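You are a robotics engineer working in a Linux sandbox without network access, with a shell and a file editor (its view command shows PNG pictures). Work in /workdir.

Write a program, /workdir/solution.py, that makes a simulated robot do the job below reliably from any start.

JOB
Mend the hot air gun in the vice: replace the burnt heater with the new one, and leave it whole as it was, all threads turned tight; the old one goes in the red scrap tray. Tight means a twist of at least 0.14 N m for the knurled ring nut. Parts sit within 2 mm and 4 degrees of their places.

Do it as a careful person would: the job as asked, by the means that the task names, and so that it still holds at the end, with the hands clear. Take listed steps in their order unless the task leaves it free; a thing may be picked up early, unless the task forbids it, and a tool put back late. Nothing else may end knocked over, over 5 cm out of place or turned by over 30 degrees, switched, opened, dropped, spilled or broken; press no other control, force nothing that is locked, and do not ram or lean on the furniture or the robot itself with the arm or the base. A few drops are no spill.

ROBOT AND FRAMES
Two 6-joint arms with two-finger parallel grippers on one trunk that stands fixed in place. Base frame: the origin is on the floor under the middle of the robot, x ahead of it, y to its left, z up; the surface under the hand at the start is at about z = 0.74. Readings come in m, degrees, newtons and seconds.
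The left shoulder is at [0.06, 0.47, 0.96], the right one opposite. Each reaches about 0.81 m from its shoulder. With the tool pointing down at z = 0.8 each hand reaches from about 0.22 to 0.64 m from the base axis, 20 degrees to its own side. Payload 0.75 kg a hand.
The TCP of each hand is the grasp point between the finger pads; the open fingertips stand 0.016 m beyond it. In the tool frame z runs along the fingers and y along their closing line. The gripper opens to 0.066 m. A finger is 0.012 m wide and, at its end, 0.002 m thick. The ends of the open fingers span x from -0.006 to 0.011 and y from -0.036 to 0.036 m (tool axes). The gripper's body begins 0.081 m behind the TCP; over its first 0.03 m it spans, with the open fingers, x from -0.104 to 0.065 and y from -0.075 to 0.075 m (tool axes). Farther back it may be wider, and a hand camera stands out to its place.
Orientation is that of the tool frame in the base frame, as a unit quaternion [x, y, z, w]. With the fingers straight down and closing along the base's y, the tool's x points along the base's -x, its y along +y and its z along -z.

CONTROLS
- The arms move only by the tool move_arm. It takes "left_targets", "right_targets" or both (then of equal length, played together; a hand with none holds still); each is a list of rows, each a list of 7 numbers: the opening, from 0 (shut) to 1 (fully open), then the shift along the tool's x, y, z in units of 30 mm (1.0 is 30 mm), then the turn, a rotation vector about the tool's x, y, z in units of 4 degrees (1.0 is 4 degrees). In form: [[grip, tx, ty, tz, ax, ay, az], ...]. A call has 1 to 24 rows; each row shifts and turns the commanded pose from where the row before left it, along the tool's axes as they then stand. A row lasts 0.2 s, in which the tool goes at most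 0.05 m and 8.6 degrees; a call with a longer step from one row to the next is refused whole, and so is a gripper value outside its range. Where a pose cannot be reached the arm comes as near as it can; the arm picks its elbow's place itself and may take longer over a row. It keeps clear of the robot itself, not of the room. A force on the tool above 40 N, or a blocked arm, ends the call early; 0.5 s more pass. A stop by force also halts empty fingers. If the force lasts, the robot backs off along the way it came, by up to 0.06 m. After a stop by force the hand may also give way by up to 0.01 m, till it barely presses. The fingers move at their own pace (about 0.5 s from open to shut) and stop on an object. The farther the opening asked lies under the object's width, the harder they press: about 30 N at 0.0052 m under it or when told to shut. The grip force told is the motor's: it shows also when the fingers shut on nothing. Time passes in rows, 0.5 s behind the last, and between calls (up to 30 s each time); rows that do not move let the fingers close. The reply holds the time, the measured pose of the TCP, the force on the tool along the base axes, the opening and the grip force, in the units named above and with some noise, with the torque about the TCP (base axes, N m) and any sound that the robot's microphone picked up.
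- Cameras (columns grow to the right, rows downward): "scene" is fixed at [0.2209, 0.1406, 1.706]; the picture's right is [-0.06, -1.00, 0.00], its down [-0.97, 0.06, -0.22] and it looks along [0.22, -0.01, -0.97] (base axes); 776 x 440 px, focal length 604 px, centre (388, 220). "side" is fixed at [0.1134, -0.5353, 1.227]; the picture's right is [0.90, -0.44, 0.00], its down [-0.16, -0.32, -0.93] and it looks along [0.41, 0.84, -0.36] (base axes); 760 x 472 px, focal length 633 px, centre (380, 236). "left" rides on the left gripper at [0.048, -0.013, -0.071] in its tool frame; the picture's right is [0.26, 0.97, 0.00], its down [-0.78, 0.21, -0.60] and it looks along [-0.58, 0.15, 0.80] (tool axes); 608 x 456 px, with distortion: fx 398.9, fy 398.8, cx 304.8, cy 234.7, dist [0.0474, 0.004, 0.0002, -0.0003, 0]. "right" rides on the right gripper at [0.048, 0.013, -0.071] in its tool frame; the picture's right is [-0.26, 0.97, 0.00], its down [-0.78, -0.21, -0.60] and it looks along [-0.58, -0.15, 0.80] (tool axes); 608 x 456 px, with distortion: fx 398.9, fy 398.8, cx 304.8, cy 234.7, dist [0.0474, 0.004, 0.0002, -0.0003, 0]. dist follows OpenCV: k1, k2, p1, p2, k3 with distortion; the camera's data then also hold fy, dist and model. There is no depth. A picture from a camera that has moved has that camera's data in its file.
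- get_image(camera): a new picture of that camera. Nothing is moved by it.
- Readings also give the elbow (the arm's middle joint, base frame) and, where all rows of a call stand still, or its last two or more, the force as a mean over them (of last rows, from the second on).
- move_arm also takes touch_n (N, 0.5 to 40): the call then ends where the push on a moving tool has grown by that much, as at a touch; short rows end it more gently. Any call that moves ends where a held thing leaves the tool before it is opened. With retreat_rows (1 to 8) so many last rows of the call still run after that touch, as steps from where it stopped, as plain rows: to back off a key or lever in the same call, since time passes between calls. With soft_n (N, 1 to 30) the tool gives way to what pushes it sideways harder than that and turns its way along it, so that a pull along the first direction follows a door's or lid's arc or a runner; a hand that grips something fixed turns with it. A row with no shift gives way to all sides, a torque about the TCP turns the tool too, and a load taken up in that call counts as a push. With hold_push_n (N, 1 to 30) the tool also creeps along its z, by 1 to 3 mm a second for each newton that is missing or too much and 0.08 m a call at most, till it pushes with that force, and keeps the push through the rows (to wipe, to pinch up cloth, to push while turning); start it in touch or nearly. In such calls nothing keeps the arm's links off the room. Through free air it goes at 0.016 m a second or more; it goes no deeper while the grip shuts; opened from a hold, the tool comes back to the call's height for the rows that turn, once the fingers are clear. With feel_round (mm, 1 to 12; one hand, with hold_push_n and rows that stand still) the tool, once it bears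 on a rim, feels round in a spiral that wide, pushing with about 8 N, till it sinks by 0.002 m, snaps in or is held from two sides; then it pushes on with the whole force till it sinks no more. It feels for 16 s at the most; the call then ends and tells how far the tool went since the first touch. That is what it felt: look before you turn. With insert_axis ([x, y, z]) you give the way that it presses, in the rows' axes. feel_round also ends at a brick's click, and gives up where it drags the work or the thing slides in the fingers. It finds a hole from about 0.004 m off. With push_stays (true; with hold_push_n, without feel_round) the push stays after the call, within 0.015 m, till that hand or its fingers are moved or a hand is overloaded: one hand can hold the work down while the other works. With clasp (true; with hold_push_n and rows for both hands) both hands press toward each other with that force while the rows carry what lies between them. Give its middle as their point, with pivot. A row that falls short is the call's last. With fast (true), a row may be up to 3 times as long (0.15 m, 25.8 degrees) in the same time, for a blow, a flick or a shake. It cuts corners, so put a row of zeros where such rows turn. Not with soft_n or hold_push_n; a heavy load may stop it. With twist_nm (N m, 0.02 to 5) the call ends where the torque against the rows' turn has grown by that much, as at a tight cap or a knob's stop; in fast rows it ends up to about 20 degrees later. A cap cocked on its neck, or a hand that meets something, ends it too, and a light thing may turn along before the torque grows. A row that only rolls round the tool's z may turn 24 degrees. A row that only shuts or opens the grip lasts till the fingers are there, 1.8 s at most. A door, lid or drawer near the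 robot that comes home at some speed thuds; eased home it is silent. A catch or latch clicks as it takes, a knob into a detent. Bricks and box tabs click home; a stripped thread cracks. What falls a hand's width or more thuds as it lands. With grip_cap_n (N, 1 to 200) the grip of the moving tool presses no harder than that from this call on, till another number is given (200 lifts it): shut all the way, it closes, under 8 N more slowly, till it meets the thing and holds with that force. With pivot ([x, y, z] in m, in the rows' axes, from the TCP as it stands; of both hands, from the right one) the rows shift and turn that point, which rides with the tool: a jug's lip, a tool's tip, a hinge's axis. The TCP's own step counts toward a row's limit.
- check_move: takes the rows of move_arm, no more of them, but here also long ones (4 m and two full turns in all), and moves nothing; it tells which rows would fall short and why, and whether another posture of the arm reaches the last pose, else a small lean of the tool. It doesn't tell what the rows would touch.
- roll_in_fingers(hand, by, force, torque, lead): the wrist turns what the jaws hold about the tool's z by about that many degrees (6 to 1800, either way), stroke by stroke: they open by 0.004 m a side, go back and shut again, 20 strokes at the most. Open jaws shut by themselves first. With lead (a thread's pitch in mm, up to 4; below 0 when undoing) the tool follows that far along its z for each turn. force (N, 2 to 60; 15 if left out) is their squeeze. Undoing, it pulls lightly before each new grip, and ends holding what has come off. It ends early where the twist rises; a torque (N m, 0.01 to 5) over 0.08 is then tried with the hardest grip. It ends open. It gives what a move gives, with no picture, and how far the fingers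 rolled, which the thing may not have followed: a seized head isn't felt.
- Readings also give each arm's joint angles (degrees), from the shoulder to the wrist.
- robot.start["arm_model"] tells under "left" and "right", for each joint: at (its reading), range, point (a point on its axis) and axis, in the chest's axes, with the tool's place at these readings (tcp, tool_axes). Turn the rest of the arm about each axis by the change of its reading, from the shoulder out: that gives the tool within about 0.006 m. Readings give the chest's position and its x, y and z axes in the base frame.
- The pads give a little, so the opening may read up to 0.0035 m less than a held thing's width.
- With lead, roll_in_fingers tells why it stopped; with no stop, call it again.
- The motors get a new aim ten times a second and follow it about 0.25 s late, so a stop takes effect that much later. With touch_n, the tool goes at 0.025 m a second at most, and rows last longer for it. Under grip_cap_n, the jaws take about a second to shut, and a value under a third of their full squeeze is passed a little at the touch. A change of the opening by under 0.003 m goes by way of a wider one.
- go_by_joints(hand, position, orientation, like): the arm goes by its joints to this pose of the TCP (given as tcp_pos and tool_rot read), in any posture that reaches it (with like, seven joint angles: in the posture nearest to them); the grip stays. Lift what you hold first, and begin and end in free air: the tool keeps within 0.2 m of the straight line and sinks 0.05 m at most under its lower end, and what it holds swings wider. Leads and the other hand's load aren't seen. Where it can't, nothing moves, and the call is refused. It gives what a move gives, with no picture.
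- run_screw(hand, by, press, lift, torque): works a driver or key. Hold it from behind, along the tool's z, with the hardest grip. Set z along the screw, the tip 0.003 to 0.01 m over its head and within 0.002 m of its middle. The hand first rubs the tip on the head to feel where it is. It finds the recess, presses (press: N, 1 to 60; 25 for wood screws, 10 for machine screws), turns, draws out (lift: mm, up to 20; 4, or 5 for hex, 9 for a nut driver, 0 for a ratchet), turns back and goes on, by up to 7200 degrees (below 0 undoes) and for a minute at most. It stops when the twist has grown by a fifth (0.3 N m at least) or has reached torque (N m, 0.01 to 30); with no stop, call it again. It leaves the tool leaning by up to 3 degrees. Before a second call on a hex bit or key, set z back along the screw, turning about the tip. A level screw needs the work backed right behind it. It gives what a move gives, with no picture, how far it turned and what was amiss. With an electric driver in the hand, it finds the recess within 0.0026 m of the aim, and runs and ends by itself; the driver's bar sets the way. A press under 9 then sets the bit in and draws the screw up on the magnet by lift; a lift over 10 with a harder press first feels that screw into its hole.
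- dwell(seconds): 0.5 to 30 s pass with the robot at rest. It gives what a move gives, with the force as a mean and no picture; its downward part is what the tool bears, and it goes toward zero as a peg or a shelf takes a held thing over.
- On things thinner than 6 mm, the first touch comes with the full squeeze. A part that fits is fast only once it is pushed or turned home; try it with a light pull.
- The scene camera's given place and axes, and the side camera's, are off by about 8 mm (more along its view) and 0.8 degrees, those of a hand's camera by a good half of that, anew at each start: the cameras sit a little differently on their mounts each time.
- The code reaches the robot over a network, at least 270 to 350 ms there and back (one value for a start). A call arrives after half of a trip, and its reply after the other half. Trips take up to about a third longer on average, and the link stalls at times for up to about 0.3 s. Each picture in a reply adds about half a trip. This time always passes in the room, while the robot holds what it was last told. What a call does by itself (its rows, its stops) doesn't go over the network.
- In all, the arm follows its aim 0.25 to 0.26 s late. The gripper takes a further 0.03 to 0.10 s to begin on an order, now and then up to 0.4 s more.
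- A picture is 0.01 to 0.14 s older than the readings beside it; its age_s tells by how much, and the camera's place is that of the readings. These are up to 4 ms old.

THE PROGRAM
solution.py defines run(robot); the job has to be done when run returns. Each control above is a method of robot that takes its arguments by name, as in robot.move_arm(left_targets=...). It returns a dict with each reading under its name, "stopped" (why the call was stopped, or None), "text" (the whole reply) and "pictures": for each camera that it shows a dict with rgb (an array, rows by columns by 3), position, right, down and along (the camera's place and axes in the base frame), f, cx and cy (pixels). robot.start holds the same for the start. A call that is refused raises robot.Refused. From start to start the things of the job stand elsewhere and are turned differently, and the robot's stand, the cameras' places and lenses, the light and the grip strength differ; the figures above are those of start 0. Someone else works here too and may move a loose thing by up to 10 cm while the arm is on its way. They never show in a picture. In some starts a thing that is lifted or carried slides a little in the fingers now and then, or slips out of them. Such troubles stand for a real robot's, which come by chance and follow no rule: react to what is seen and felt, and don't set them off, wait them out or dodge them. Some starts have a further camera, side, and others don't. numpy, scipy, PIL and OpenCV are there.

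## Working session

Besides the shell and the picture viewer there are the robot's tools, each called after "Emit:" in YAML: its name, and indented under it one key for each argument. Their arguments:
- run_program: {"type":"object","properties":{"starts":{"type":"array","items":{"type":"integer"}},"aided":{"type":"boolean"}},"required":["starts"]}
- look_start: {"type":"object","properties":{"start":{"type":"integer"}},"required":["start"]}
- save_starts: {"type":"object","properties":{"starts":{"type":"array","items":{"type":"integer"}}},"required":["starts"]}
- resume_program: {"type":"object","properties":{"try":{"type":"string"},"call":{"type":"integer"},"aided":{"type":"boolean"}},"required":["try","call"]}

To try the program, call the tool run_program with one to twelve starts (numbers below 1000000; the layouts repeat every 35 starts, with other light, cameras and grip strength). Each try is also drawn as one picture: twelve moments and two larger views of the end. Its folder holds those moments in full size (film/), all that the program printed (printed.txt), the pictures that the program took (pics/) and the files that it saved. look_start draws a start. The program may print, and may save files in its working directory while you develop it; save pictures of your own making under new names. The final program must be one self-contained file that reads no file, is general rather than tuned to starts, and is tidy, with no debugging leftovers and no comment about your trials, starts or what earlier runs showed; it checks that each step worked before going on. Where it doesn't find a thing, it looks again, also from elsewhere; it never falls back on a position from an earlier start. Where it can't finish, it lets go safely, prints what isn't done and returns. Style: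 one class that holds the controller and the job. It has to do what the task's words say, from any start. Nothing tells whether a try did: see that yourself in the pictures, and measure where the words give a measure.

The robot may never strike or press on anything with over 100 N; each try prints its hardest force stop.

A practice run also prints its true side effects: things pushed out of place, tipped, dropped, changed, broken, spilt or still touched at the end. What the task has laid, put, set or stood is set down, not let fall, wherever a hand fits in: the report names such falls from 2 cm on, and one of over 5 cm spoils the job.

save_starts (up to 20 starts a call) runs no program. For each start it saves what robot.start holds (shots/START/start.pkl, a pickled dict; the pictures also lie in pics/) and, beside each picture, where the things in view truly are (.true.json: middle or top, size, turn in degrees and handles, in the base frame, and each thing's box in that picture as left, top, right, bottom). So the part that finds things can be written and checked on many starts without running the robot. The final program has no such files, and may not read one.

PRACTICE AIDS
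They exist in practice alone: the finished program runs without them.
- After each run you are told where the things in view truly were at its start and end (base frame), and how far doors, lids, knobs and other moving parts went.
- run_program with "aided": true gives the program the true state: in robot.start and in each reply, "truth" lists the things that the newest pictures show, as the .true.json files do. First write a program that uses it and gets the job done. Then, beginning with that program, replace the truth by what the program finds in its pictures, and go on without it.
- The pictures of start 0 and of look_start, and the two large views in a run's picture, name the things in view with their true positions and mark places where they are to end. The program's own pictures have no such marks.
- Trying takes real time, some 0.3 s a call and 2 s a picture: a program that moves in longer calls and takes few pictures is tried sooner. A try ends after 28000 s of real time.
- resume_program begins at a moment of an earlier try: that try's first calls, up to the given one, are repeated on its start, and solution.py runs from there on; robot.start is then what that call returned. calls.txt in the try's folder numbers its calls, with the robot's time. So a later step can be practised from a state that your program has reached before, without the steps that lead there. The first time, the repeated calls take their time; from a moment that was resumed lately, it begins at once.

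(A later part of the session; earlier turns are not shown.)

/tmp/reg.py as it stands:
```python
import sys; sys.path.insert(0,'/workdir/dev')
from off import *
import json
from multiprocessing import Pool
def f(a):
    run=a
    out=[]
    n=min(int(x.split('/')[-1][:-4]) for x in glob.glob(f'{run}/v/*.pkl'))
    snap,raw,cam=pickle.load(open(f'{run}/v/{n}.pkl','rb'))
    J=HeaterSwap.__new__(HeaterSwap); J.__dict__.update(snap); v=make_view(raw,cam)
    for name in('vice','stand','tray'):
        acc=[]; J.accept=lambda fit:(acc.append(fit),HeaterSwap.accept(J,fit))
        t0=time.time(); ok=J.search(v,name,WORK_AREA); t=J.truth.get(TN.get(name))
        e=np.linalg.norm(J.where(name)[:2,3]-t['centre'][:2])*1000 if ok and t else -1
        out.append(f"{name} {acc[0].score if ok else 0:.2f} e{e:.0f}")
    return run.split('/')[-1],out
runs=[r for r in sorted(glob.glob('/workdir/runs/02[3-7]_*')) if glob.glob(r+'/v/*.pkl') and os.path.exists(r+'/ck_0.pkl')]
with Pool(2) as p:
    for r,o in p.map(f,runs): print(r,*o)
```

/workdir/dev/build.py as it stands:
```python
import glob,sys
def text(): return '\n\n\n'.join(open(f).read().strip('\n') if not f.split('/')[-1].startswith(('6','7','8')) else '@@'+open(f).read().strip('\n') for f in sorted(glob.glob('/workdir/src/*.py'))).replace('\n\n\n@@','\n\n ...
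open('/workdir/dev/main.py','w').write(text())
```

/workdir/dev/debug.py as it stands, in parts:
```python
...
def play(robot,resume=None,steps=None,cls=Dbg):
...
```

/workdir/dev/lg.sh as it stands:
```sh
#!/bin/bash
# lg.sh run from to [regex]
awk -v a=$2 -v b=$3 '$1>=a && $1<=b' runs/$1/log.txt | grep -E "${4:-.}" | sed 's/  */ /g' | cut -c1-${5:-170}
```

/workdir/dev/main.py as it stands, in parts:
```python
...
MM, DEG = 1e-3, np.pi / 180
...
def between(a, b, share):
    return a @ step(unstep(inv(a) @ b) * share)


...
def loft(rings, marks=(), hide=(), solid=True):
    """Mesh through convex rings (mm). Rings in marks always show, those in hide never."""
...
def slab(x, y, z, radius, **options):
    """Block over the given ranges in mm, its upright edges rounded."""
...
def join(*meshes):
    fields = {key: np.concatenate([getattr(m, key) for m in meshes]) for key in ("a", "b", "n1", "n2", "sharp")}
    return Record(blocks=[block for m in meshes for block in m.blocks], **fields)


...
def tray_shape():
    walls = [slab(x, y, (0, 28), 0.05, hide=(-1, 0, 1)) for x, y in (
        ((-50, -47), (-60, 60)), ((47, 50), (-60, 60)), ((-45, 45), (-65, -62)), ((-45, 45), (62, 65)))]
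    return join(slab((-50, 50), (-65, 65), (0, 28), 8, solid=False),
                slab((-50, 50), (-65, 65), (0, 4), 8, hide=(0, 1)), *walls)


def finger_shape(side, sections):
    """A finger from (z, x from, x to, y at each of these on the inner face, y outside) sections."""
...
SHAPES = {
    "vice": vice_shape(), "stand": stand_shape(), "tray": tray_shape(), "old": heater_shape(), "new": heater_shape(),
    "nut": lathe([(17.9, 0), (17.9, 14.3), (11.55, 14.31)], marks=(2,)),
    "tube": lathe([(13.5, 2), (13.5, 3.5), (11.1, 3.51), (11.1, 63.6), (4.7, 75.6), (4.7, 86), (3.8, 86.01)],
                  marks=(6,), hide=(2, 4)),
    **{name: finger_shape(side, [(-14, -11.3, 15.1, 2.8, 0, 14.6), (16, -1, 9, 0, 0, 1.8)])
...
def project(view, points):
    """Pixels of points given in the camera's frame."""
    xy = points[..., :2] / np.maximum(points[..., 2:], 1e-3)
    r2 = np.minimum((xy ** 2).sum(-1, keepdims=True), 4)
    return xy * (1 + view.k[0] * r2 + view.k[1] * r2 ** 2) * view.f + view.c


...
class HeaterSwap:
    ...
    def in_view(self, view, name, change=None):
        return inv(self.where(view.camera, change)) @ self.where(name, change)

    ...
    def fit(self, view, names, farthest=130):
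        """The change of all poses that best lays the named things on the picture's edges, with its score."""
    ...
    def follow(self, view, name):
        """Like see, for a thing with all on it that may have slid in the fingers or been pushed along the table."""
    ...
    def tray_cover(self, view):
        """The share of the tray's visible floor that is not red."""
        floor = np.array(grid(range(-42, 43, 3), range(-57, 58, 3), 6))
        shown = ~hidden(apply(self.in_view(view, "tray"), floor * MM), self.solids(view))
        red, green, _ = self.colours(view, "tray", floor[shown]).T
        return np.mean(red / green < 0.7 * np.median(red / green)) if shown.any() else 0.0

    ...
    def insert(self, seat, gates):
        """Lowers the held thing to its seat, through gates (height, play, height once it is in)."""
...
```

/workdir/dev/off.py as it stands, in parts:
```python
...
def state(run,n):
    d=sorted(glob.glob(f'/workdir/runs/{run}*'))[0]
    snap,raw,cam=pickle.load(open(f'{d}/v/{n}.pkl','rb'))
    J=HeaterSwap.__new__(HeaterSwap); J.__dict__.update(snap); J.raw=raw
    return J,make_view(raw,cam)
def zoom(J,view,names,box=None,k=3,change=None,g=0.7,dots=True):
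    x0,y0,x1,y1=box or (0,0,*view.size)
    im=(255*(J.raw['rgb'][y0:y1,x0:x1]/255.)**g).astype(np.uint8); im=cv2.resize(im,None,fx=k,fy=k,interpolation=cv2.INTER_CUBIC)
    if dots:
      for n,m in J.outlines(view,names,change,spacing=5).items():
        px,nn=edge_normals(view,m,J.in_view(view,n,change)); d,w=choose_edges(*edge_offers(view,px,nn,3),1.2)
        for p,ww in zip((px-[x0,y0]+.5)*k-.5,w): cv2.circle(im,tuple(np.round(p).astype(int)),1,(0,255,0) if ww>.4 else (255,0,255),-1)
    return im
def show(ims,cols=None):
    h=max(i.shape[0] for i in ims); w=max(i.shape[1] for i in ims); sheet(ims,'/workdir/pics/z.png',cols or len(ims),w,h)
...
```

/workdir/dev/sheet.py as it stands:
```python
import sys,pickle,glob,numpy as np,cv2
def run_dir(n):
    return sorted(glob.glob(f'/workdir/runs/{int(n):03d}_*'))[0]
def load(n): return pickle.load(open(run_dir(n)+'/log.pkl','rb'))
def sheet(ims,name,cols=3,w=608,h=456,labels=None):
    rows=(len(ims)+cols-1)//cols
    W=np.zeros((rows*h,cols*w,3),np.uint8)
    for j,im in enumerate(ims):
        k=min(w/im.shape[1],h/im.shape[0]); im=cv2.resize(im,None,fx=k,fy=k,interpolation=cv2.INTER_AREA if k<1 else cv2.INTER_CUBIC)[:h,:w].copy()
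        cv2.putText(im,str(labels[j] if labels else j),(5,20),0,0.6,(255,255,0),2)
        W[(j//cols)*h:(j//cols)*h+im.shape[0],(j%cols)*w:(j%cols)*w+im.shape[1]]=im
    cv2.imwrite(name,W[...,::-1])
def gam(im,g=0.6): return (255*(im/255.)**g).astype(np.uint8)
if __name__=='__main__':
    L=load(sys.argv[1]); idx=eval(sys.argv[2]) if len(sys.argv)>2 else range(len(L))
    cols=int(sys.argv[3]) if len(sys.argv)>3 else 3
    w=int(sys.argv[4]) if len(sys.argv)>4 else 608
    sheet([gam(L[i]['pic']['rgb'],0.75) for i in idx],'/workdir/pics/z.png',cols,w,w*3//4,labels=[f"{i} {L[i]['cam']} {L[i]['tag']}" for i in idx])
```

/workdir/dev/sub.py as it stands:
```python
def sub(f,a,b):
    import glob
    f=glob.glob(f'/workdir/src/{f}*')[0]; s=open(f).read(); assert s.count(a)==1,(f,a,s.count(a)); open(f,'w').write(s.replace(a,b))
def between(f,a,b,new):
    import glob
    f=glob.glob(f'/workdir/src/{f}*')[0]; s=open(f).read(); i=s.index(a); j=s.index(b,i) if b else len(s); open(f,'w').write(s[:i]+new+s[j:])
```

```bash
cd /workdir; for s in 227 22 12 26; do echo == $s; dev/lg.sh 041_start$s 0 200 "search|fol|see|TROUB|True|False|Error" 140 | grep -v "finger"; done; echo == 8; dev/lg.sh 041_start8 88 125 "search|fol|TROUB|INJ" 130 | head -12
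```

```text
== 227
5 search vice True [469.3 119.6 740.0] 
16 see OK 0.77 n656 s1 vice:0.79 tube:0.75 nut:0.68 D[-0.6 -0.1 0.1 1.3 -3.5 -3.2][0.1 0.1 -0.2] tube[13.5 -0.2 -0.1] t0.1/0 nut[13.5 -0.2 -
16 see OK 0.78 n435 s0 vice:0.79 D[-0.6 -0.1 0.1 1.3 -3.5 -3.2][0.1 0.1 -0.2] 
18 fol OK 0.78 n363 s0 vice:0.79 tube:0.76 nut:0.70 D[-0.6 -0.1 0.1 1.2 -3.4 -3.4] tube[13.1 -0.5 -0.1] t0.1/0 nut[13.2 -0.5 -0.4] t0.0/0 
18 search stand True [571.4 -63.2 740.0] 
20 fol OK 0.71/0.71 n437 s0 stand:0.69 new:0.74 D[-0.6 -0.1 0.1 1.5 -3.1 -3.6] stand[11.2 -0.3 0.0]y-1 t0.0/0 new[11.2 -0.4 -0.3]y-1 t0.0/0 
22 fol OK 0.78 n367 s0 vice:0.79 tube:0.76 nut:0.67 D[-0.5 -0.1 0.1 1.2 -3.3 -3.5] tube[12.6 -1.0 -0.1] t0.1/0 nut[12.7 -1.0 -0.4] t0.0/0 
22 search tray True [481.7 274.6 740.0] tray[16.7 -0.4 -0.0]y-1 t0.0/0
24 fol OK 0.77/0.77 n251 s5 tray:0.79 D[-0.3 -0.7 0.9 0.6 -4.7 -3.4] tray[17.6 -0.6 -0.0]y-1 t0.0/0 
24 True 91.9
== 22
3 search vice True [396.9 200.1 740.0] 
3 search stand True [366.5 31.1 740.0] 
3 search tray True [410.6 370.9 740.0] tray[-4.4 -4.1 -0.0]y-1 t0.0/0
20 search vice True [409.0 209.6 740.0] 
31 see OK 0.77 n649 s1 vice:0.78 tube:0.78 nut:0.67 D[0.5 0.2 -0.2 -1.9 -1.6 -0.6][0.0 -0.0 -0.0] tube[7.0 0.7 0.0] t0.0/0 nut[7.0 0.7 -0.4]
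31 see OK 0.77 n430 s0 vice:0.78 D[0.5 0.3 -0.3 -1.9 -1.6 -0.6][0.0 -0.0 0.0] 
35 fol FAIL 0.23/0.25 n490 s18 stand:0.28 new:0.26 D[0.5 0.3 -0.3 -1.9 -1.6 -0.6] stand[71.8 -155.7 -0.0]y-0 t0.0/0 new[71.8 -155.7 -0.4]y-0
37 fol OK 0.76 n430 s0 vice:0.78 tube:0.74 nut:0.64 D[0.5 0.3 -0.3 -1.9 -1.4 -0.7] tube[7.1 0.6 -0.0] t0.0/0 nut[7.1 0.6 -0.5] t0.0/0 
37 search stand True [381.2 37.4 740.0] stand[6.2 0.4 -0.0]y-0 t0.0/0
39 fol OK 0.76/0.76 n610 s0 stand:0.80 new:0.69 D[0.5 0.2 -0.3 -1.7 -1.2 -0.7] stand[5.0 0.8 -0.0]y-0 t0.0/0 new[5.1 0.7 -0.4]y-0 t0.0/0 
41 fol FAIL 0.30/0.30 n281 s8 tray:0.32 D[0.5 0.2 -0.3 -1.7 -1.2 -0.7] 
43 fol OK 0.76 n435 s0 vice:0.78 tube:0.72 nut:0.68 D[0.5 0.2 -0.2 -1.9 -1.4 -0.8] tube[6.8 1.2 0.0] t0.0/0 nut[6.8 1.2 -0.5] t0.1/0 
43 search tray True [441.7 364.2 740.0] tray[26.7 -10.8 -0.0]y89 t0.0/0
45 fol FAIL 0.50/0.52 n249 s4 tray:0.52 D[0.6 0.2 -0.2 -1.9 -1.4 -0.8] tray[26.7 -10.8 -0.0]y89 t0.0/0 
47 fol OK 0.72 n239 s0 vice:0.73 nut:0.59 D[0.6 0.4 -0.1 -1.9 -1.6 -0.7] tube[6.8 0.6 0.0] t0.0/0 nut[6.7 0.7 -0.4] t0.0/0 
47 search tray False 
49 fol OK 0.75 n310 s0 vice:0.77 tube:0.73 nut:0.68 D[0.5 0.4 -0.5 -1.9 -1.5 -0.6] tube[7.2 0.2 0.0] t0.0/0 nut[7.2 0.2 -0.4] t0.0/0 
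49 search tray True [427.1 375.7 740.0] tray[12.1 0.7 -0.0]y-1 t0.0/0
51 fol OK 0.77/0.77 n245 s4 tray:0.79 D[0.7 -0.3 0.3 -2.2 -2.9 -1.0] tray[14.2 -0.5 -0.0]y-1 t0.1/0 
51 True 177.4
== 12
5 search vice True [407.8 109.7 740.0] 
16 see OK 0.76 n646 s0 vice:0.78 tube:0.75 nut:0.67 D[-0.7 0.3 -0.5 1.6 0.9 -2.9][0.0 0.1 -0.0] tube[-0.5 -2.6 0.0] t0.0/0 nut[-0.5 -2.6 -0.
16 see OK 0.77 n428 s0 vice:0.78 D[-0.7 0.3 -0.5 1.6 0.9 -2.9][0.0 0.1 -0.0] 
18 fol OK 0.77 n397 s0 vice:0.79 tube:0.75 nut:0.69 D[-0.6 0.4 -0.5 1.5 1.0 -3.1] tube[-0.7 -3.1 0.0] t0.0/0 nut[-0.8 -3.1 -0.4] t0.0/0 
18 search stand False 
20 fol OK 0.79 n478 s0 vice:0.80 tube:0.75 nut:0.71 D[-0.5 0.4 -0.5 1.5 1.1 -3.2] tube[-0.7 -3.1 0.0] t0.0/0 nut[-0.7 -3.1 -0.4] t0.0/0 
20 search stand True [308.8 -34.0 740.0] stand[-3.2 -2.0 -0.0]y-1 t0.0/0
22 fol OK 0.77/0.77 n568 s0 stand:0.81 new:0.71 D[-0.5 0.3 -0.4 1.6 1.3 -3.2] stand[-3.8 -1.9 -0.0]y-1 t0.0/0 new[-3.8 -2.0 -0.4]y-1 t0.1/0 
24 fol OK 0.77 n399 s0 vice:0.78 tube:0.75 nut:0.68 D[-0.5 0.4 -0.5 1.5 1.1 -3.0] tube[-1.6 -3.6 0.0] t0.1/0 nut[-1.6 -3.6 -0.4] t0.0/0 
24 search tray True [418.5 272.0 740.0] tray[3.5 -3.0 -0.0]y-1 t0.0/0
26 fol OK 0.76/0.77 n247 s5 tray:0.78 D[-0.3 -0.0 -0.0 0.8 -0.0 -3.1] tray[4.9 -3.4 -0.0]y-2 t0.1/0 
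26 True 103.0
== 26
5 search vice True [499.0 149.5 740.0] 
16 see OK 0.74 n663 s0 vice:0.76 tube:0.73 nut:0.63 D[1.0 0.1 0.1 -2.9 0.7 1.8][0.0 -0.1 0.1] tube[-3.4 1.1 0.2] t0.1/0 nut[-3.6 1.2 -0.5] t
16 see OK 0.75 n438 s0 vice:0.76 D[1.0 0.1 0.1 -2.9 0.7 1.8][0.0 -0.1 0.1] 
18 fol OK 0.75 n370 s0 vice:0.76 tube:0.75 nut:0.63 D[1.0 0.0 0.2 -2.9 0.7 1.8] tube[-3.9 1.4 0.3] t0.2/0 nut[-4.1 1.4 -0.6] t0.0/0 
18 search stand True [435.0 16.7 740.0] stand[-4.0 1.7 0.0]y-0 t0.0/0
20 fol OK 0.73/0.73 n557 s1 stand:0.78 new:0.66 D[0.9 -0.1 0.3 -2.8 0.9 1.3] stand[-6.0 2.1 0.0]y-0 t0.0/0 new[-6.1 2.2 -0.4]y-0 t0.1/0 
22 fol OK 0.75 n371 s0 vice:0.77 tube:0.74 nut:0.62 D[0.9 -0.1 0.4 -2.9 0.7 1.4] tube[-4.8 1.7 0.3] t0.2/0 nut[-5.0 1.8 -0.6] t0.1/0 
22 search tray True [513.7 328.4 740.0] tray[-1.3 3.4 -0.0]y0 t0.0/0
24 fol OK 0.75/0.76 n247 s6 tray:0.77 D[0.8 -0.8 1.4 -3.6 -0.8 1.4] tray[1.0 5.6 -0.0]y-0 t0.1/0 
24 True 93.0
== 8
90 fol OK 0.76/0.75 n240 s3 tray:0.78 D[-1.0 -0.6 0.2 2.6 0.6 6.0] tray[2.0 0.8 -0.0]y2 t0.1/0 
90 INJECT shift stand
92 fol FAIL 0.22/0.25 n557 s14 stand:0.24 new:0.27 D[-1.0 -0.6 0.2 2.6 0.6 6.0] stand[48.6 -57.7 -0.0]y20 t0.0/0 new[48.6 -57.7 -0
94 fol OK 0.71 n261 s2 vice:0.73 D[-1.1 -0.1 0.4 2.3 0.7 4.3] 
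94 search stand True [352.6 -19.5 740.0] stand[-1.4 1.5 -0.0]y0 t0.0/0
96 fol OK 0.70/0.70 n438 s0 stand:0.71 D[-1.2 -0.2 0.2 2.5 1.0 4.1] stand[-1.7 1.7 -0.0]y-0 t0.0/0 
99 fol OK 0.74 n370 s0 vice:0.75 D[-1.2 -0.3 0.5 2.5 0.7 4.0] 
99 search new True [352.1 -19.2 748.6] new[-1.9 1.8 -0.4]y-0 t0.1/0
101 fol OK 0.73/0.73 n609 s1 stand:0.75 new:0.71 D[-1.2 -0.3 0.5 2.5 0.8 4.0] stand[-1.8 1.8 -0.1]y-0 t0.0/0 new[-2.2 2.3 0.2]y0 t
104 fol OK 0.76/0.77 n732 s2 stand:0.81 new:0.72 D[-1.1 -0.1 0.3 2.4 0.8 4.2] stand[-1.4 1.4 -0.1]y0 t0.0/0 new[-1.7 1.6 0.0]y0 t0
106 fol OK 0.76/0.76 n921 s1 stand:0.79 new:0.74 D[-1.1 -0.1 0.3 2.4 0.9 4.2] stand[-1.8 1.8 -0.1]y-0 t0.0/0 new[-1.9 1.9 -0.1]y0 
111 fol OK 0.75/0.75 n435 s1 new:0.76 D[-1.1 -0.1 0.3 2.4 0.9 4.2] new[-1.5 1.5 -0.4]y0 t0.5/0 H[-3.2 0.0 -51.5]
```

```bash
cd /workdir; sed -n 1,79p src/30_models.py; cat > /tmp/t.py <<'E'
import sys; sys.path.insert(0,'/workdir/dev')
from off import *
ims=[]
for run,n in (('041_start227',24),('041_start12',26)):
    J,v=state(run,n); J.follow(v,'tray')
    c=project(v,J.in_view(v,'tray')[:3,3]).astype(int)
    ims.append(zoom(J,v,['tray'],(max(c[0]-130,0),max(c[1]-110,0),c[0]+130,c[1]+100),k=3))
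show(ims)
E
python3 /tmp/t.py
```

```text
def vice_shape():
    across = turn("x", 90)
    screws = [lathe([(4.2, 11.39), (4.2, 11.4), (1.8, 12.1)], (x, y, 0), sides=16, marks=(1, 2), hide=(0,), solid=False)
              for x in (-26, 26) for y in (-50, 50)]
    jaws = [slab((-22, 22), y, (9.6, 55.4), 3, hide=(0,)) for y in ((18.7, 36.5), (-36.5, -18.7))]
    return join(slab((-38, 38), (-62, 62), (0, 9.6), 8), *screws, *jaws,
                lathe([(10.8, 60.3), (10.8, 67.9)], (0, 0, 36), across, sides=24),
                lathe([(3.8, 36.5), (3.8, 60.3)], (0, 0, 36), across, sides=24, hide=(0, 1)),
                lathe([(15.2, 18), (16.8, 93), (18.1, 96), (18.1, 96.8), (13.8, 96.81), (13.8, 105.5)],
                      hide=(0, 1, 4, 5)),
                lathe([(13.8, 105.5), (13.8, 111), (11.65, 111.01)], hide=(0,), marks=(2,), solid=False),
                slab((-7.5, 7.5), (-8.5, 8.5), (105.9, 106), 3, hide=(0,)),
                slab((-3.2, 3.2), (-6.2, 6.2), (105.9, 106), 0.05, hide=(0,)))


def heater_shape():
    studs = [lathe([(1.28, 66.59), (1.28, 66.6)], (4 * np.sin(a), 4 * np.cos(a), 0), sides=10, hide=(0,), solid=False)
             for a in np.arange(6) * np.pi / 3]
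    wires = [lathe([(8.6, z), (8.6, z + 1.4)], marks=(0, 1), solid=False, hide=(-1,)) for z in (24.1, 39.1, 54.1)]
    return join(slab((-2.6, 2.6), (-5.6, 5.6), (0, 8.3), 0.05, hide=(1,)), *studs, *wires,
                lathe([(9, 8.3), (9, 16.9), (8.55, 16.91), (8.55, 62.7), (7.55, 62.71), (7.55, 65.6), (6.5, 66.5)],
                      marks=(1, 5, 6), hide=(2, 4)))


def stand_shape():
    return join(slab((-85, 85), (-25, 25), (0, 5.7), 6),
                *[slab((x - 13, x + 13), (-15, 15), (5.7, 16.6), 3, marks=(0,)) for x in (0, 60)],
                slab((56.8, 63.2), (-6.2, 6.2), (16.5, 16.6), 0.05, hide=(0,)),
                lathe([(8, 5.7), (8, 25)], (-60, 0, 0), sides=24))


def tray_shape():
    walls = [slab(x, y, (0, 28), 0.05, hide=(-1, 0, 1)) for x, y in (
        ((-50, -47), (-60, 60)), ((47, 50), (-60, 60)), ((-45, 45), (-65, -62)), ((-45, 45), (62, 65)))]
    return join(slab((-50, 50), (-65, 65), (0, 28), 8, solid=False),
                slab((-50, 50), (-65, 65), (0, 4), 8, hide=(0, 1)), *walls)


def finger_shape(side, sections):
    """A finger from (z, x from, x to, y at each of these on the inner face, y outside) sections."""
    rings = np.array([[(x1, side * y1, z), (x1, side * out, z), (x0, side * out, z), (x0, side * y0, z)]
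                      for z, x0, x1, y0, y1, out in sections], float)
    mesh = loft(rings if side > 0 else rings[:, ::-1], hide=(0,))
    mesh.sharp[:] = False
    return mesh


FINGERS = {"finger a": -1, "finger b": 1}
SHAPES = {
    "vice": vice_shape(), "stand": stand_shape(), "tray": tray_shape(), "old": heater_shape(), "new": heater_shape(),
    "nut": lathe([(17.9, 0), (17.9, 14.3), (11.55, 14.31)], marks=(2,)),
    "tube": lathe([(13.5, 2), (13.5, 3.5), (11.1, 3.51), (11.1, 63.6), (4.7, 75.6), (4.7, 86), (3.8, 86.01)],
                  marks=(6,), hide=(2, 4)),
    **{name: finger_shape(side, [(-14, -11.3, 15.1, 2.8, 0, 14.6), (16, -1, 9, 0, 0, 1.8)])
       for name, side in FINGERS.items()}}
FINGER_SHADOWS = {
    name: finger_shape(side, [(-62, -30, 34, 7, 7, 38), (-28, -18.5, 20, 2.3, 2.3, 23),
                              (17.5, -2.5, 10.5, -1.2, -1.2, 3.3)]) for name, side in FINGERS.items()}


def grid(xs, ys, z):
    return [(x, y, z) for x in xs for y in ys]


def along(*heights):
    return [(0, 0, z) for z in heights]


def all_round(tilt=0, height=0, middle=0):
    return [pose((0, 0, height * MM), turn("z", yaw) @ turn("y", tilt)) @ pose((0, 0, -middle * MM))
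            for yaw in range(0, 360, 10)]


# The ways in which each thing can rest on the table; the tube may lean in its nut.
STANCES = {**dict.fromkeys(("vice", "stand", "tray"), all_round()),
           **dict.fromkeys(("old", "new"), all_round(90, 11, 33)),
           "tube": [np.eye(4)] + all_round(11)[::3] + all_round(96, 15, 40)}

# Points on and around a thing (mm), and a test of the two colours seen there.
```

View /workdir/pics/z.png

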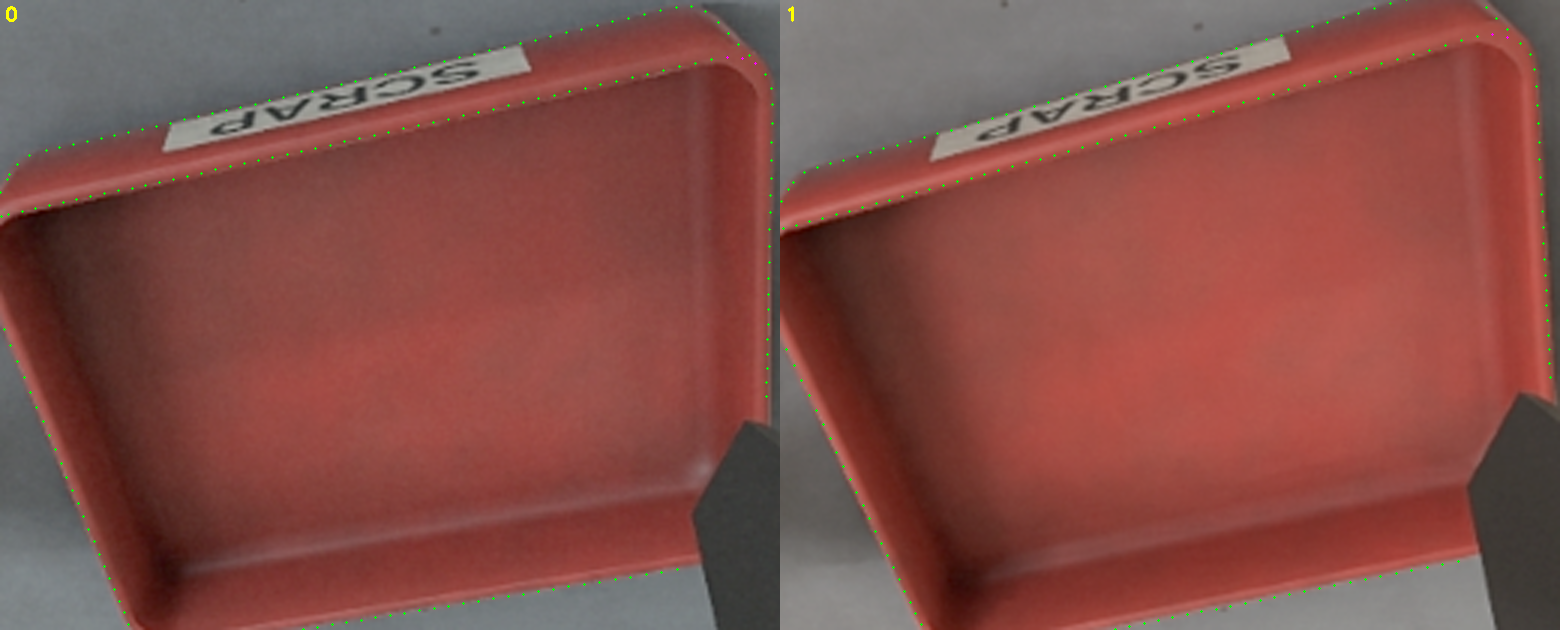

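```bash
cd /workdir; cat > /tmp/t.py <<'E'
import sys; sys.path.insert(0,'/workdir/dev')
from off import *
import main as m
from multiprocessing import Pool
cases=[('041_start227',24),('041_start12',26),('041_start26',24),('041_start22',51),('041_start8',90)]
S=[state(*c) for c in cases]
def shape(z0,h,d,w):
    a,b=50+d,65+d
    walls=[slab(x,y,(z0,h),0.05,hide=(-1,0,1)) for x,y in (((-a,-a+w),(-60,60)),((a-w,a),(-60,60)),((-45,45),(-b,-b+w)),((-45,45),(b-w,b)))]
    return join(slab((-a,a),(-b,b),(z0,h),8,solid=False),slab((-a,a),(-b,b),(z0,4),8,hide=(0,1)),*walls)
def f(p):
    m.SHAPES['tray']=shape(*p); r=[]
    for J,v in S:
        g=J.fit(v,['tray'],farthest=30); r.append((g.score,g.strain,*(g.change[[1,2,3,4]]/DEG)))
    return p,np.mean(r,0)
ps=list(product((0,1.5,3),(26.5,27.3,28),(-.5,0,.5),(3,)))
with Pool(2) as P: R=P.map(f,ps)
for p,r in sorted(R,key=lambda x:-x[1][0])[:12]+[x for x in R if x[0]==(0,28,0,3)]: print(p,' '.join(f'{x:.3f}' for x in r))
E
python3 /tmp/t.py
```

```text
(0, 28, -0.5, 3) 0.764 3.990 -0.079 0.291 -0.342 -1.113
(1.5, 28, -0.5, 3) 0.762 6.075 -0.025 0.415 -0.476 -1.525
(0, 28, 0, 3) 0.762 4.573 -0.387 0.479 -0.392 -1.096
(0, 27.3, -0.5, 3) 0.761 5.151 0.022 0.320 -0.362 -1.285
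(1.5, 28, 0, 3) 0.760 6.473 -0.340 0.602 -0.517 -1.494
(0, 27.3, 0, 3) 0.758 5.943 -0.257 0.558 -0.464 -1.437
(1.5, 27.3, -0.5, 3) 0.756 7.371 0.078 0.427 -0.484 -1.663
(1.5, 27.3, 0, 3) 0.756 7.345 -0.237 0.616 -0.519 -1.634
(0, 26.5, 0, 3) 0.755 7.232 -0.141 0.581 -0.475 -1.615
(1.5, 28, 0.5, 3) 0.755 8.080 -0.660 0.797 -0.539 -1.478
(0, 26.5, -0.5, 3) 0.755 7.637 0.175 0.393 -0.443 -1.643
(0, 28, 0.5, 3) 0.754 6.305 -0.697 0.666 -0.445 -1.071
(0, 28, 0, 3) 0.762 4.573 -0.387 0.479 -0.392 -1.096
```

```bash
cd /workdir; sed -i 's/^ps=.*/ps=list(product((-2,-1,0,1),(28,29),(-.6,-.3),(1.5,2,2.5)))+[(0,28,0,3)]/' /tmp/t.py; python3 /tmp/t.py
```

```text
(1, 29, -0.6, 1.5) 0.765 3.505 -0.153 0.270 -0.346 -1.041
(1, 29, -0.6, 2) 0.765 3.505 -0.153 0.270 -0.346 -1.041
(1, 29, -0.6, 2.5) 0.765 3.505 -0.153 0.270 -0.346 -1.041
(1, 29, -0.3, 1.5) 0.765 3.890 -0.340 0.386 -0.375 -1.037
(1, 29, -0.3, 2) 0.765 3.890 -0.340 0.386 -0.375 -1.037
(1, 29, -0.3, 2.5) 0.765 3.890 -0.340 0.386 -0.375 -1.037
(0, 28, -0.3, 1.5) 0.764 4.064 -0.204 0.365 -0.361 -1.100
(0, 28, -0.3, 2) 0.764 4.064 -0.204 0.365 -0.361 -1.100
(0, 28, -0.3, 2.5) 0.764 4.064 -0.204 0.365 -0.361 -1.100
(0, 28, -0.6, 1.5) 0.764 3.289 -0.094 0.239 -0.304 -0.942
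(0, 28, -0.6, 2) 0.764 3.289 -0.094 0.239 -0.304 -0.942
(0, 28, -0.6, 2.5) 0.764 3.289 -0.094 0.239 -0.304 -0.942
(0, 28, 0, 3) 0.762 4.573 -0.387 0.479 -0.392 -1.096
```

```bash
cd /workdir; cat src/20_mesh.py; sed -n '/^def hidden/,/^def edge_normals/p' src/40_vision.py
```

```text
# ---------------------------------------------------------------- shapes

def loft(rings, marks=(), hide=(), solid=True):
    """Mesh through convex rings (mm). Rings in marks always show, those in hide never."""
    rings = np.asarray(rings, float) / 1000
    m, k = rings.shape[:2]
    nxt = np.roll(rings, -1, 1)
    side = unit(np.cross(nxt[1:] - rings[:-1], rings[1:] - nxt[:-1]))
    cap = unit(np.cross(rings[0], nxt[0]).sum(0))
    normals = np.concatenate([np.tile(-cap, (1, k, 1)), side, np.tile(cap, (1, k, 1))])
    n1 = np.concatenate([normals[:-1], np.roll(side, 1, 1)]).reshape(-1, 3)
    n2 = np.concatenate([normals[1:], side]).reshape(-1, 3)
    ring = np.repeat(np.r_[np.arange(m), np.full(m - 1, -1)], k)
    convex = np.r_[(np.cross(normals[:-1], normals[1:]) * (nxt - rings)).sum(-1).ravel() < 1e-9,
                   np.ones((m - 1) * k, bool)]
    sharp = ((n1 * n2).sum(1) < 0.5) & convex | np.isin(ring, marks)
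    keep = ~np.isin(ring, hide)
    blocks = []
    for i in range(m - 1 if solid else 0):
        lo, hi = rings[i, 0] @ cap, rings[i + 1, 0] @ cap
        if hi - lo > 1e-3:
            n = side[i, ::max(1, k // 20)]
            d = (n * rings[i, ::max(1, k // 20)]).sum(1)
            blocks.append(np.r_[np.c_[n, d - 4e-4], [[*cap, hi], [*-cap, -lo]]])
    return Record(a=np.concatenate([rings, rings[:-1]]).reshape(-1, 3)[keep],
                  b=np.concatenate([nxt, rings[1:]]).reshape(-1, 3)[keep],
                  n1=n1[keep], n2=n2[keep], sharp=sharp[keep], blocks=blocks)


def lathe(profile, at=(0, 0, 0), rotation=np.eye(3), sides=40, **options):
    """Turned part from (radius, height) pairs in mm."""
    t = np.arange(sides) * 2 * np.pi / sides
    rings = [np.c_[r * np.cos(t), r * np.sin(t), np.full(sides, z)] for r, z in profile]
    return loft(np.array(rings) @ rotation.T + at, **options)


def slab(x, y, z, radius, **options):
    """Block over the given ranges in mm, its upright edges rounded."""
    outline = []
    for i, (cx, cy) in enumerate([(x[1] - radius, y[1] - radius), (x[0] + radius, y[1] - radius),
                                  (x[0] + radius, y[0] + radius), (x[1] - radius, y[0] + radius)]):
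        t = (i + np.linspace(0, 1, 5 if radius > 0.5 else 2)) * np.pi / 2
        outline += list(np.c_[cx + radius * np.cos(t), cy + radius * np.sin(t)])
    return loft([np.c_[outline, np.full(len(outline), h)] for h in z], **options)


def join(*meshes):
    fields = {key: np.concatenate([getattr(m, key) for m in meshes]) for key in ("a", "b", "n1", "n2", "sharp")}
    return Record(blocks=[block for m in meshes for block in m.blocks], **fields)
def hidden(points, scene):
    """Which points (camera frame) lie behind a block of the (mesh, pose) pairs."""
    out = np.zeros(len(points), bool)
    reach = 1 - 8e-4 / np.linalg.norm(points, axis=1)
    for mesh, T in scene:
        eye = inv(T)[:3, 3]
        lines = points @ T[:3, :3]
        for block in mesh.blocks:
            rate = lines @ block[:, :3].T
            t = (block[:, 3] - block[:, :3] @ eye) / np.where(abs(rate) < 1e-12, 1e-12, rate)
            enter = np.where(rate < 0, t, 0).max(1)
            leave = np.where(rate >= 0, t, np.inf).min(1)
            out |= (enter < leave) & (enter < reach)
    return out


def edge_points(view, mesh, T, scene, spacing=4.0):
    """Visible edge points of a mesh at T (camera frame), with their edges' directions."""
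    to_eye = inv(T)[:3, 3] - mesh.a
    front1, front2 = (mesh.n1 * to_eye).sum(1) > 0, (mesh.n2 * to_eye).sum(1) > 0
    outline = front1 != front2
    a, b = apply(T, mesh.a), apply(T, mesh.b)
    index = np.flatnonzero((outline | front1 & mesh.sharp) & (a[:, 2] > 0.01) & (b[:, 2] > 0.01))
    length = np.minimum(np.linalg.norm(project(view, a[index]) - project(view, b[index]), axis=1), 900)
    ends = np.cumsum(length)
    marks = np.arange(spacing / 2, ends[-1] if len(ends) else 0, spacing)
    j = np.searchsorted(ends, marks)
    edge, share = index[j], (1 - (ends[j] - marks) / length[j])[:, None]
    points = a[edge] + share * (b[edge] - a[edge])
    pixels = project(view, points)
    ok = ((pixels > 4) & (pixels < view.size - 5)).all(1)
    ok[ok] = ~hidden(points[ok], scene)
    edge, share = edge[ok], share[ok]
    return Record(at=mesh.a[edge] + share * (mesh.b[edge] - mesh.a[edge]), edge=edge, share=share,
                  along=unit(mesh.b[edge] - mesh.a[edge]), outline=outline[edge])


def edge_normals(view, marks, T):
```

```bash
cd /workdir; cat > /tmp/e.py <<'E'
import sys; sys.path.insert(0,'dev')
from sub import *
between('20','def slab(','def join(','''def rounded(x, y, z, radius):
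    """A level ring round the given ranges in mm, its corners rounded."""
    ring = []
    for i, (cx, cy) in enumerate([(x[1] - radius, y[1] - radius), (x[0] + radius, y[1] - radius),
                                  (x[0] + radius, y[0] + radius), (x[1] - radius, y[0] + radius)]):
        t = (i + np.linspace(0, 1, 5 if radius > 0.5 else 2)) * np.pi / 2
        ring += list(np.c_[cx + radius * np.cos(t), cy + radius * np.sin(t), np.full(len(t), z)])
    return ring


def slab(x, y, heights, radius, **options):
    return loft([rounded(x, y, z, radius) for z in heights], **options)


''')
E
python3 /tmp/e.py; python3 dev/build.py; cat > /tmp/t.py <<'E'
import sys; sys.path.insert(0,'/workdir/dev')
from off import *
import main as m
from multiprocessing import Pool
cases=[('041_start227',24),('041_start12',26),('041_start26',24),('041_start22',51),('041_start8',90)]
S=[state(*c) for c in cases]
def shape(z0,h,d,w,r):
    a,b=50+d,65+d
    walls=[slab(x,y,(z0,h),0.05,hide=(-1,0,1)) for x,y in (((-a,-a+w),(-60,60)),((a-w,a),(-60,60)),((-45,45),(-b,-b+w)),((-45,45),(b-w,b)))]
    sh=loft([rounded((i-a,a-i),(i-b,b-i),z,r-i) for i,z in ((0,z0),(0,h),(w,h),(w,4))],solid=False,hide=(3,)); sh.sharp[:]=False
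    return join(sh,slab((-a,a),(-b,b),(z0,4),8,hide=(-1,0,1)),*walls)
def f(p):
    m.SHAPES['tray']=shape(*p); r=[]
    for J,v in S:
        g=J.fit(v,['tray'],farthest=30); r.append((g.score,g.strain,*(g.change[[1,2,3,4]]/DEG)))
    return p,np.mean(r,0)
ps=list(product((0,1),(27.3,28),(-.4,0),(1.6,2.2,2.8),(8,10)))
with Pool(2) as P: R=P.map(f,ps)
for p,r in sorted(R,key=lambda x:-x[1][0])[:12]: print(p,' '.join(f'{x:.3f}' for x in r))
E
python3 /tmp/t.py
```

```text
(1, 27.3, 0, 1.6, 10) 0.774 0.964 0.084 -0.249 -0.007 -0.069
(1, 27.3, -0.4, 1.6, 10) 0.773 1.729 0.340 -0.420 0.030 -0.046
(1, 27.3, -0.4, 1.6, 8) 0.769 1.622 0.325 -0.425 0.047 -0.021
(1, 27.3, 0, 1.6, 8) 0.768 0.901 0.070 -0.269 0.007 -0.010
(1, 28, 0, 1.6, 10) 0.763 1.164 -0.011 -0.281 0.008 0.102
(1, 28, -0.4, 1.6, 10) 0.763 1.649 0.243 -0.454 0.050 0.130
(1, 28, -0.4, 1.6, 8) 0.761 1.557 0.236 -0.454 0.051 0.135
(1, 28, 0, 1.6, 8) 0.760 1.199 -0.027 -0.297 0.024 0.156
(0, 27.3, -0.4, 1.6, 8) 0.759 1.803 0.328 -0.485 0.084 0.139
(0, 27.3, 0, 1.6, 8) 0.758 1.119 0.071 -0.331 0.048 0.157
(0, 27.3, 0, 1.6, 10) 0.757 1.108 0.087 -0.320 0.030 0.114
(0, 27.3, -0.4, 1.6, 10) 0.757 1.873 0.341 -0.490 0.076 0.136
```

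```bash
cd /workdir; cat > /tmp/e.py <<'E'
import sys; sys.path.insert(0,'dev')
from sub import *
between('30','def tray_shape(','def finger_shape(','''def tray_shape():
    shell = loft([rounded((i - 50, 50 - i), (i - 65, 65 - i), z, 10 - i)
                  for i, z in ((0, 1), (0, 27.3), (1.6, 27.3), (1.6, 4))], hide=(3,), solid=False)
    shell.sharp[:] = False
    blocks = [slab(x, y, (1, top), 0.05, hide=(-1, 0, 1)) for x, y, top in (
        ((-50, -48.4), (-58, 58), 27.3), ((48.4, 50), (-58, 58), 27.3), ((-43, 43), (-65, -63.4), 27.3),
        ((-43, 43), (63.4, 65), 27.3), ((-47, 47), (-62, 62), 4))]
    return join(shell, *blocks)


''')
E
python3 /tmp/e.py; python3 dev/build.py; cat > /tmp/t.py <<'E'
import sys; sys.path.insert(0,'/workdir/dev')
from off import *
for c in [('041_start227',24),('041_start12',26),('041_start26',24),('041_start22',51),('041_start22',45),('041_start22',41),('041_start8',90),('038_start227',78),('038_start227',81),('038_start227',84)]:
    try: J,v=state(*c)
    except Exception as e: print(c,'none'); continue
    g=J.fit(v,['tray']); ok=J.follow(v,'tray'); print(c,round(g.score,2),round(g.strain,1),ok,round(J.tray_cover(v),3))
E
python3 /tmp/t.py; time python3 /tmp/reg.py | awk '{print $1,$3,$4,$6,$7,$9,$10}' | tr '\n' ';'
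```

```text
('041_start227', 24) 0.77 1.0 True 0.0
('041_start12', 26) 0.77 1.4 True 0.0
('041_start26', 24) 0.76 0.6 True 0.0
('041_start22', 51) 0.76 0.7 True 0.001
('041_start22', 45) 0.52 1.4 False 0.126
('041_start22', 41) 0.27 6.8 False 0.36
('041_start8', 90) 0.75 1.2 True 0.151
('038_start227', 78) 0.49 34.7 False 0.328
('038_start227', 81) 0.49 4.0 False 0.006
('038_start227', 84) 0.47 12.0 False 0.337
024_start10 0.69 e-1 0.78 e16 0.68 e20;024_start11 0.67 e-1 0.78 e-1 0.65 e12;024_start12 0.65 e-1 0.77 e19 0.67 e20;024_start13 0.66 e-1 0.77 e-1 0.66 e9;024_start15 0.71 e-1 0.74 e-1 0.75 e7;024_start16 0.72 e-1 0.75 e11 0.76 e10;024_start18 0.71 e-1 0.79 e-1 0.64 e21;024_start19 0.69 e-1 0.78 e-1 0.70 e14;024_start20 0.71 e-1 0.77 e4 0.61 e6;024_start9 0.70 e-1 0.77 e5 0.64 e7;025_start21 0.72 e-1 0.78 e-1 0.66 e27;025_start22 0.69 e-1 0.78 e-1 0.66 e4;025_start23 0.68 e-1 0.79 e-1 0.71 e7;025_start25 0.69 e-1 0.77 e-1 0.70 e4;025_start26 0.65 e-1 0.77 e-1 0.60 e6;025_start27 0.68 e-1 0.77 e16 0.66 e18;025_start28 0.71 e-1 0.78 e21 0.68 e21;025_start29 0.70 e-1 0.77 e-1 0.62 e10;025_start30 0.69 e-1 0.78 e-1 0.68 e11;025_start31 0.70 e-1 0.77 e-1 0.65 e10;025_start32 0.68 e-1 0.77 e-1 0.69 e17;025_start33 0.72 e-1 0.77 e-1 0.62 e16;026_start17 0.69 e-1 0.76 e-1 0.73 e21;026_start23 0.69 e-1 0.79 e-1 0.71 e7;026_start26 0.65 e-1 0.77 e-1 0.60 e6;026_start28 0.72 e-1 0.77 e21 0.68 e21;026_start34 0.69 e-1 0.78 e-1 0.68 e7;026_start5 0.69 e-1 0.78 e-1 0.63 e5;027_start0 0.71 e-1 0.78 e-1 0.67 e16;027_start11 0.67 e-1 0.78 e-1 0.65 e12;027_start3 0.68 e-1 0.78 e-1 0.65 e7;027_start7 0.70 e-1 0.77 e-1 0.66 e4;027_start8 0.66 e-1 0.77 e-1 0.64 e13;027_start9 0.70 e-1 0.77 e5 0.64 e7;
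real	1m45.654s
user	3m14.484s
sys	0m0.462s
```

```bash
cd /workdir; cat > solution.py <<'E'
import sys; sys.path.insert(0,'/workdir/dev')
from debug import play
def run(robot): play(robot)
E
```

```text
(no output)
```

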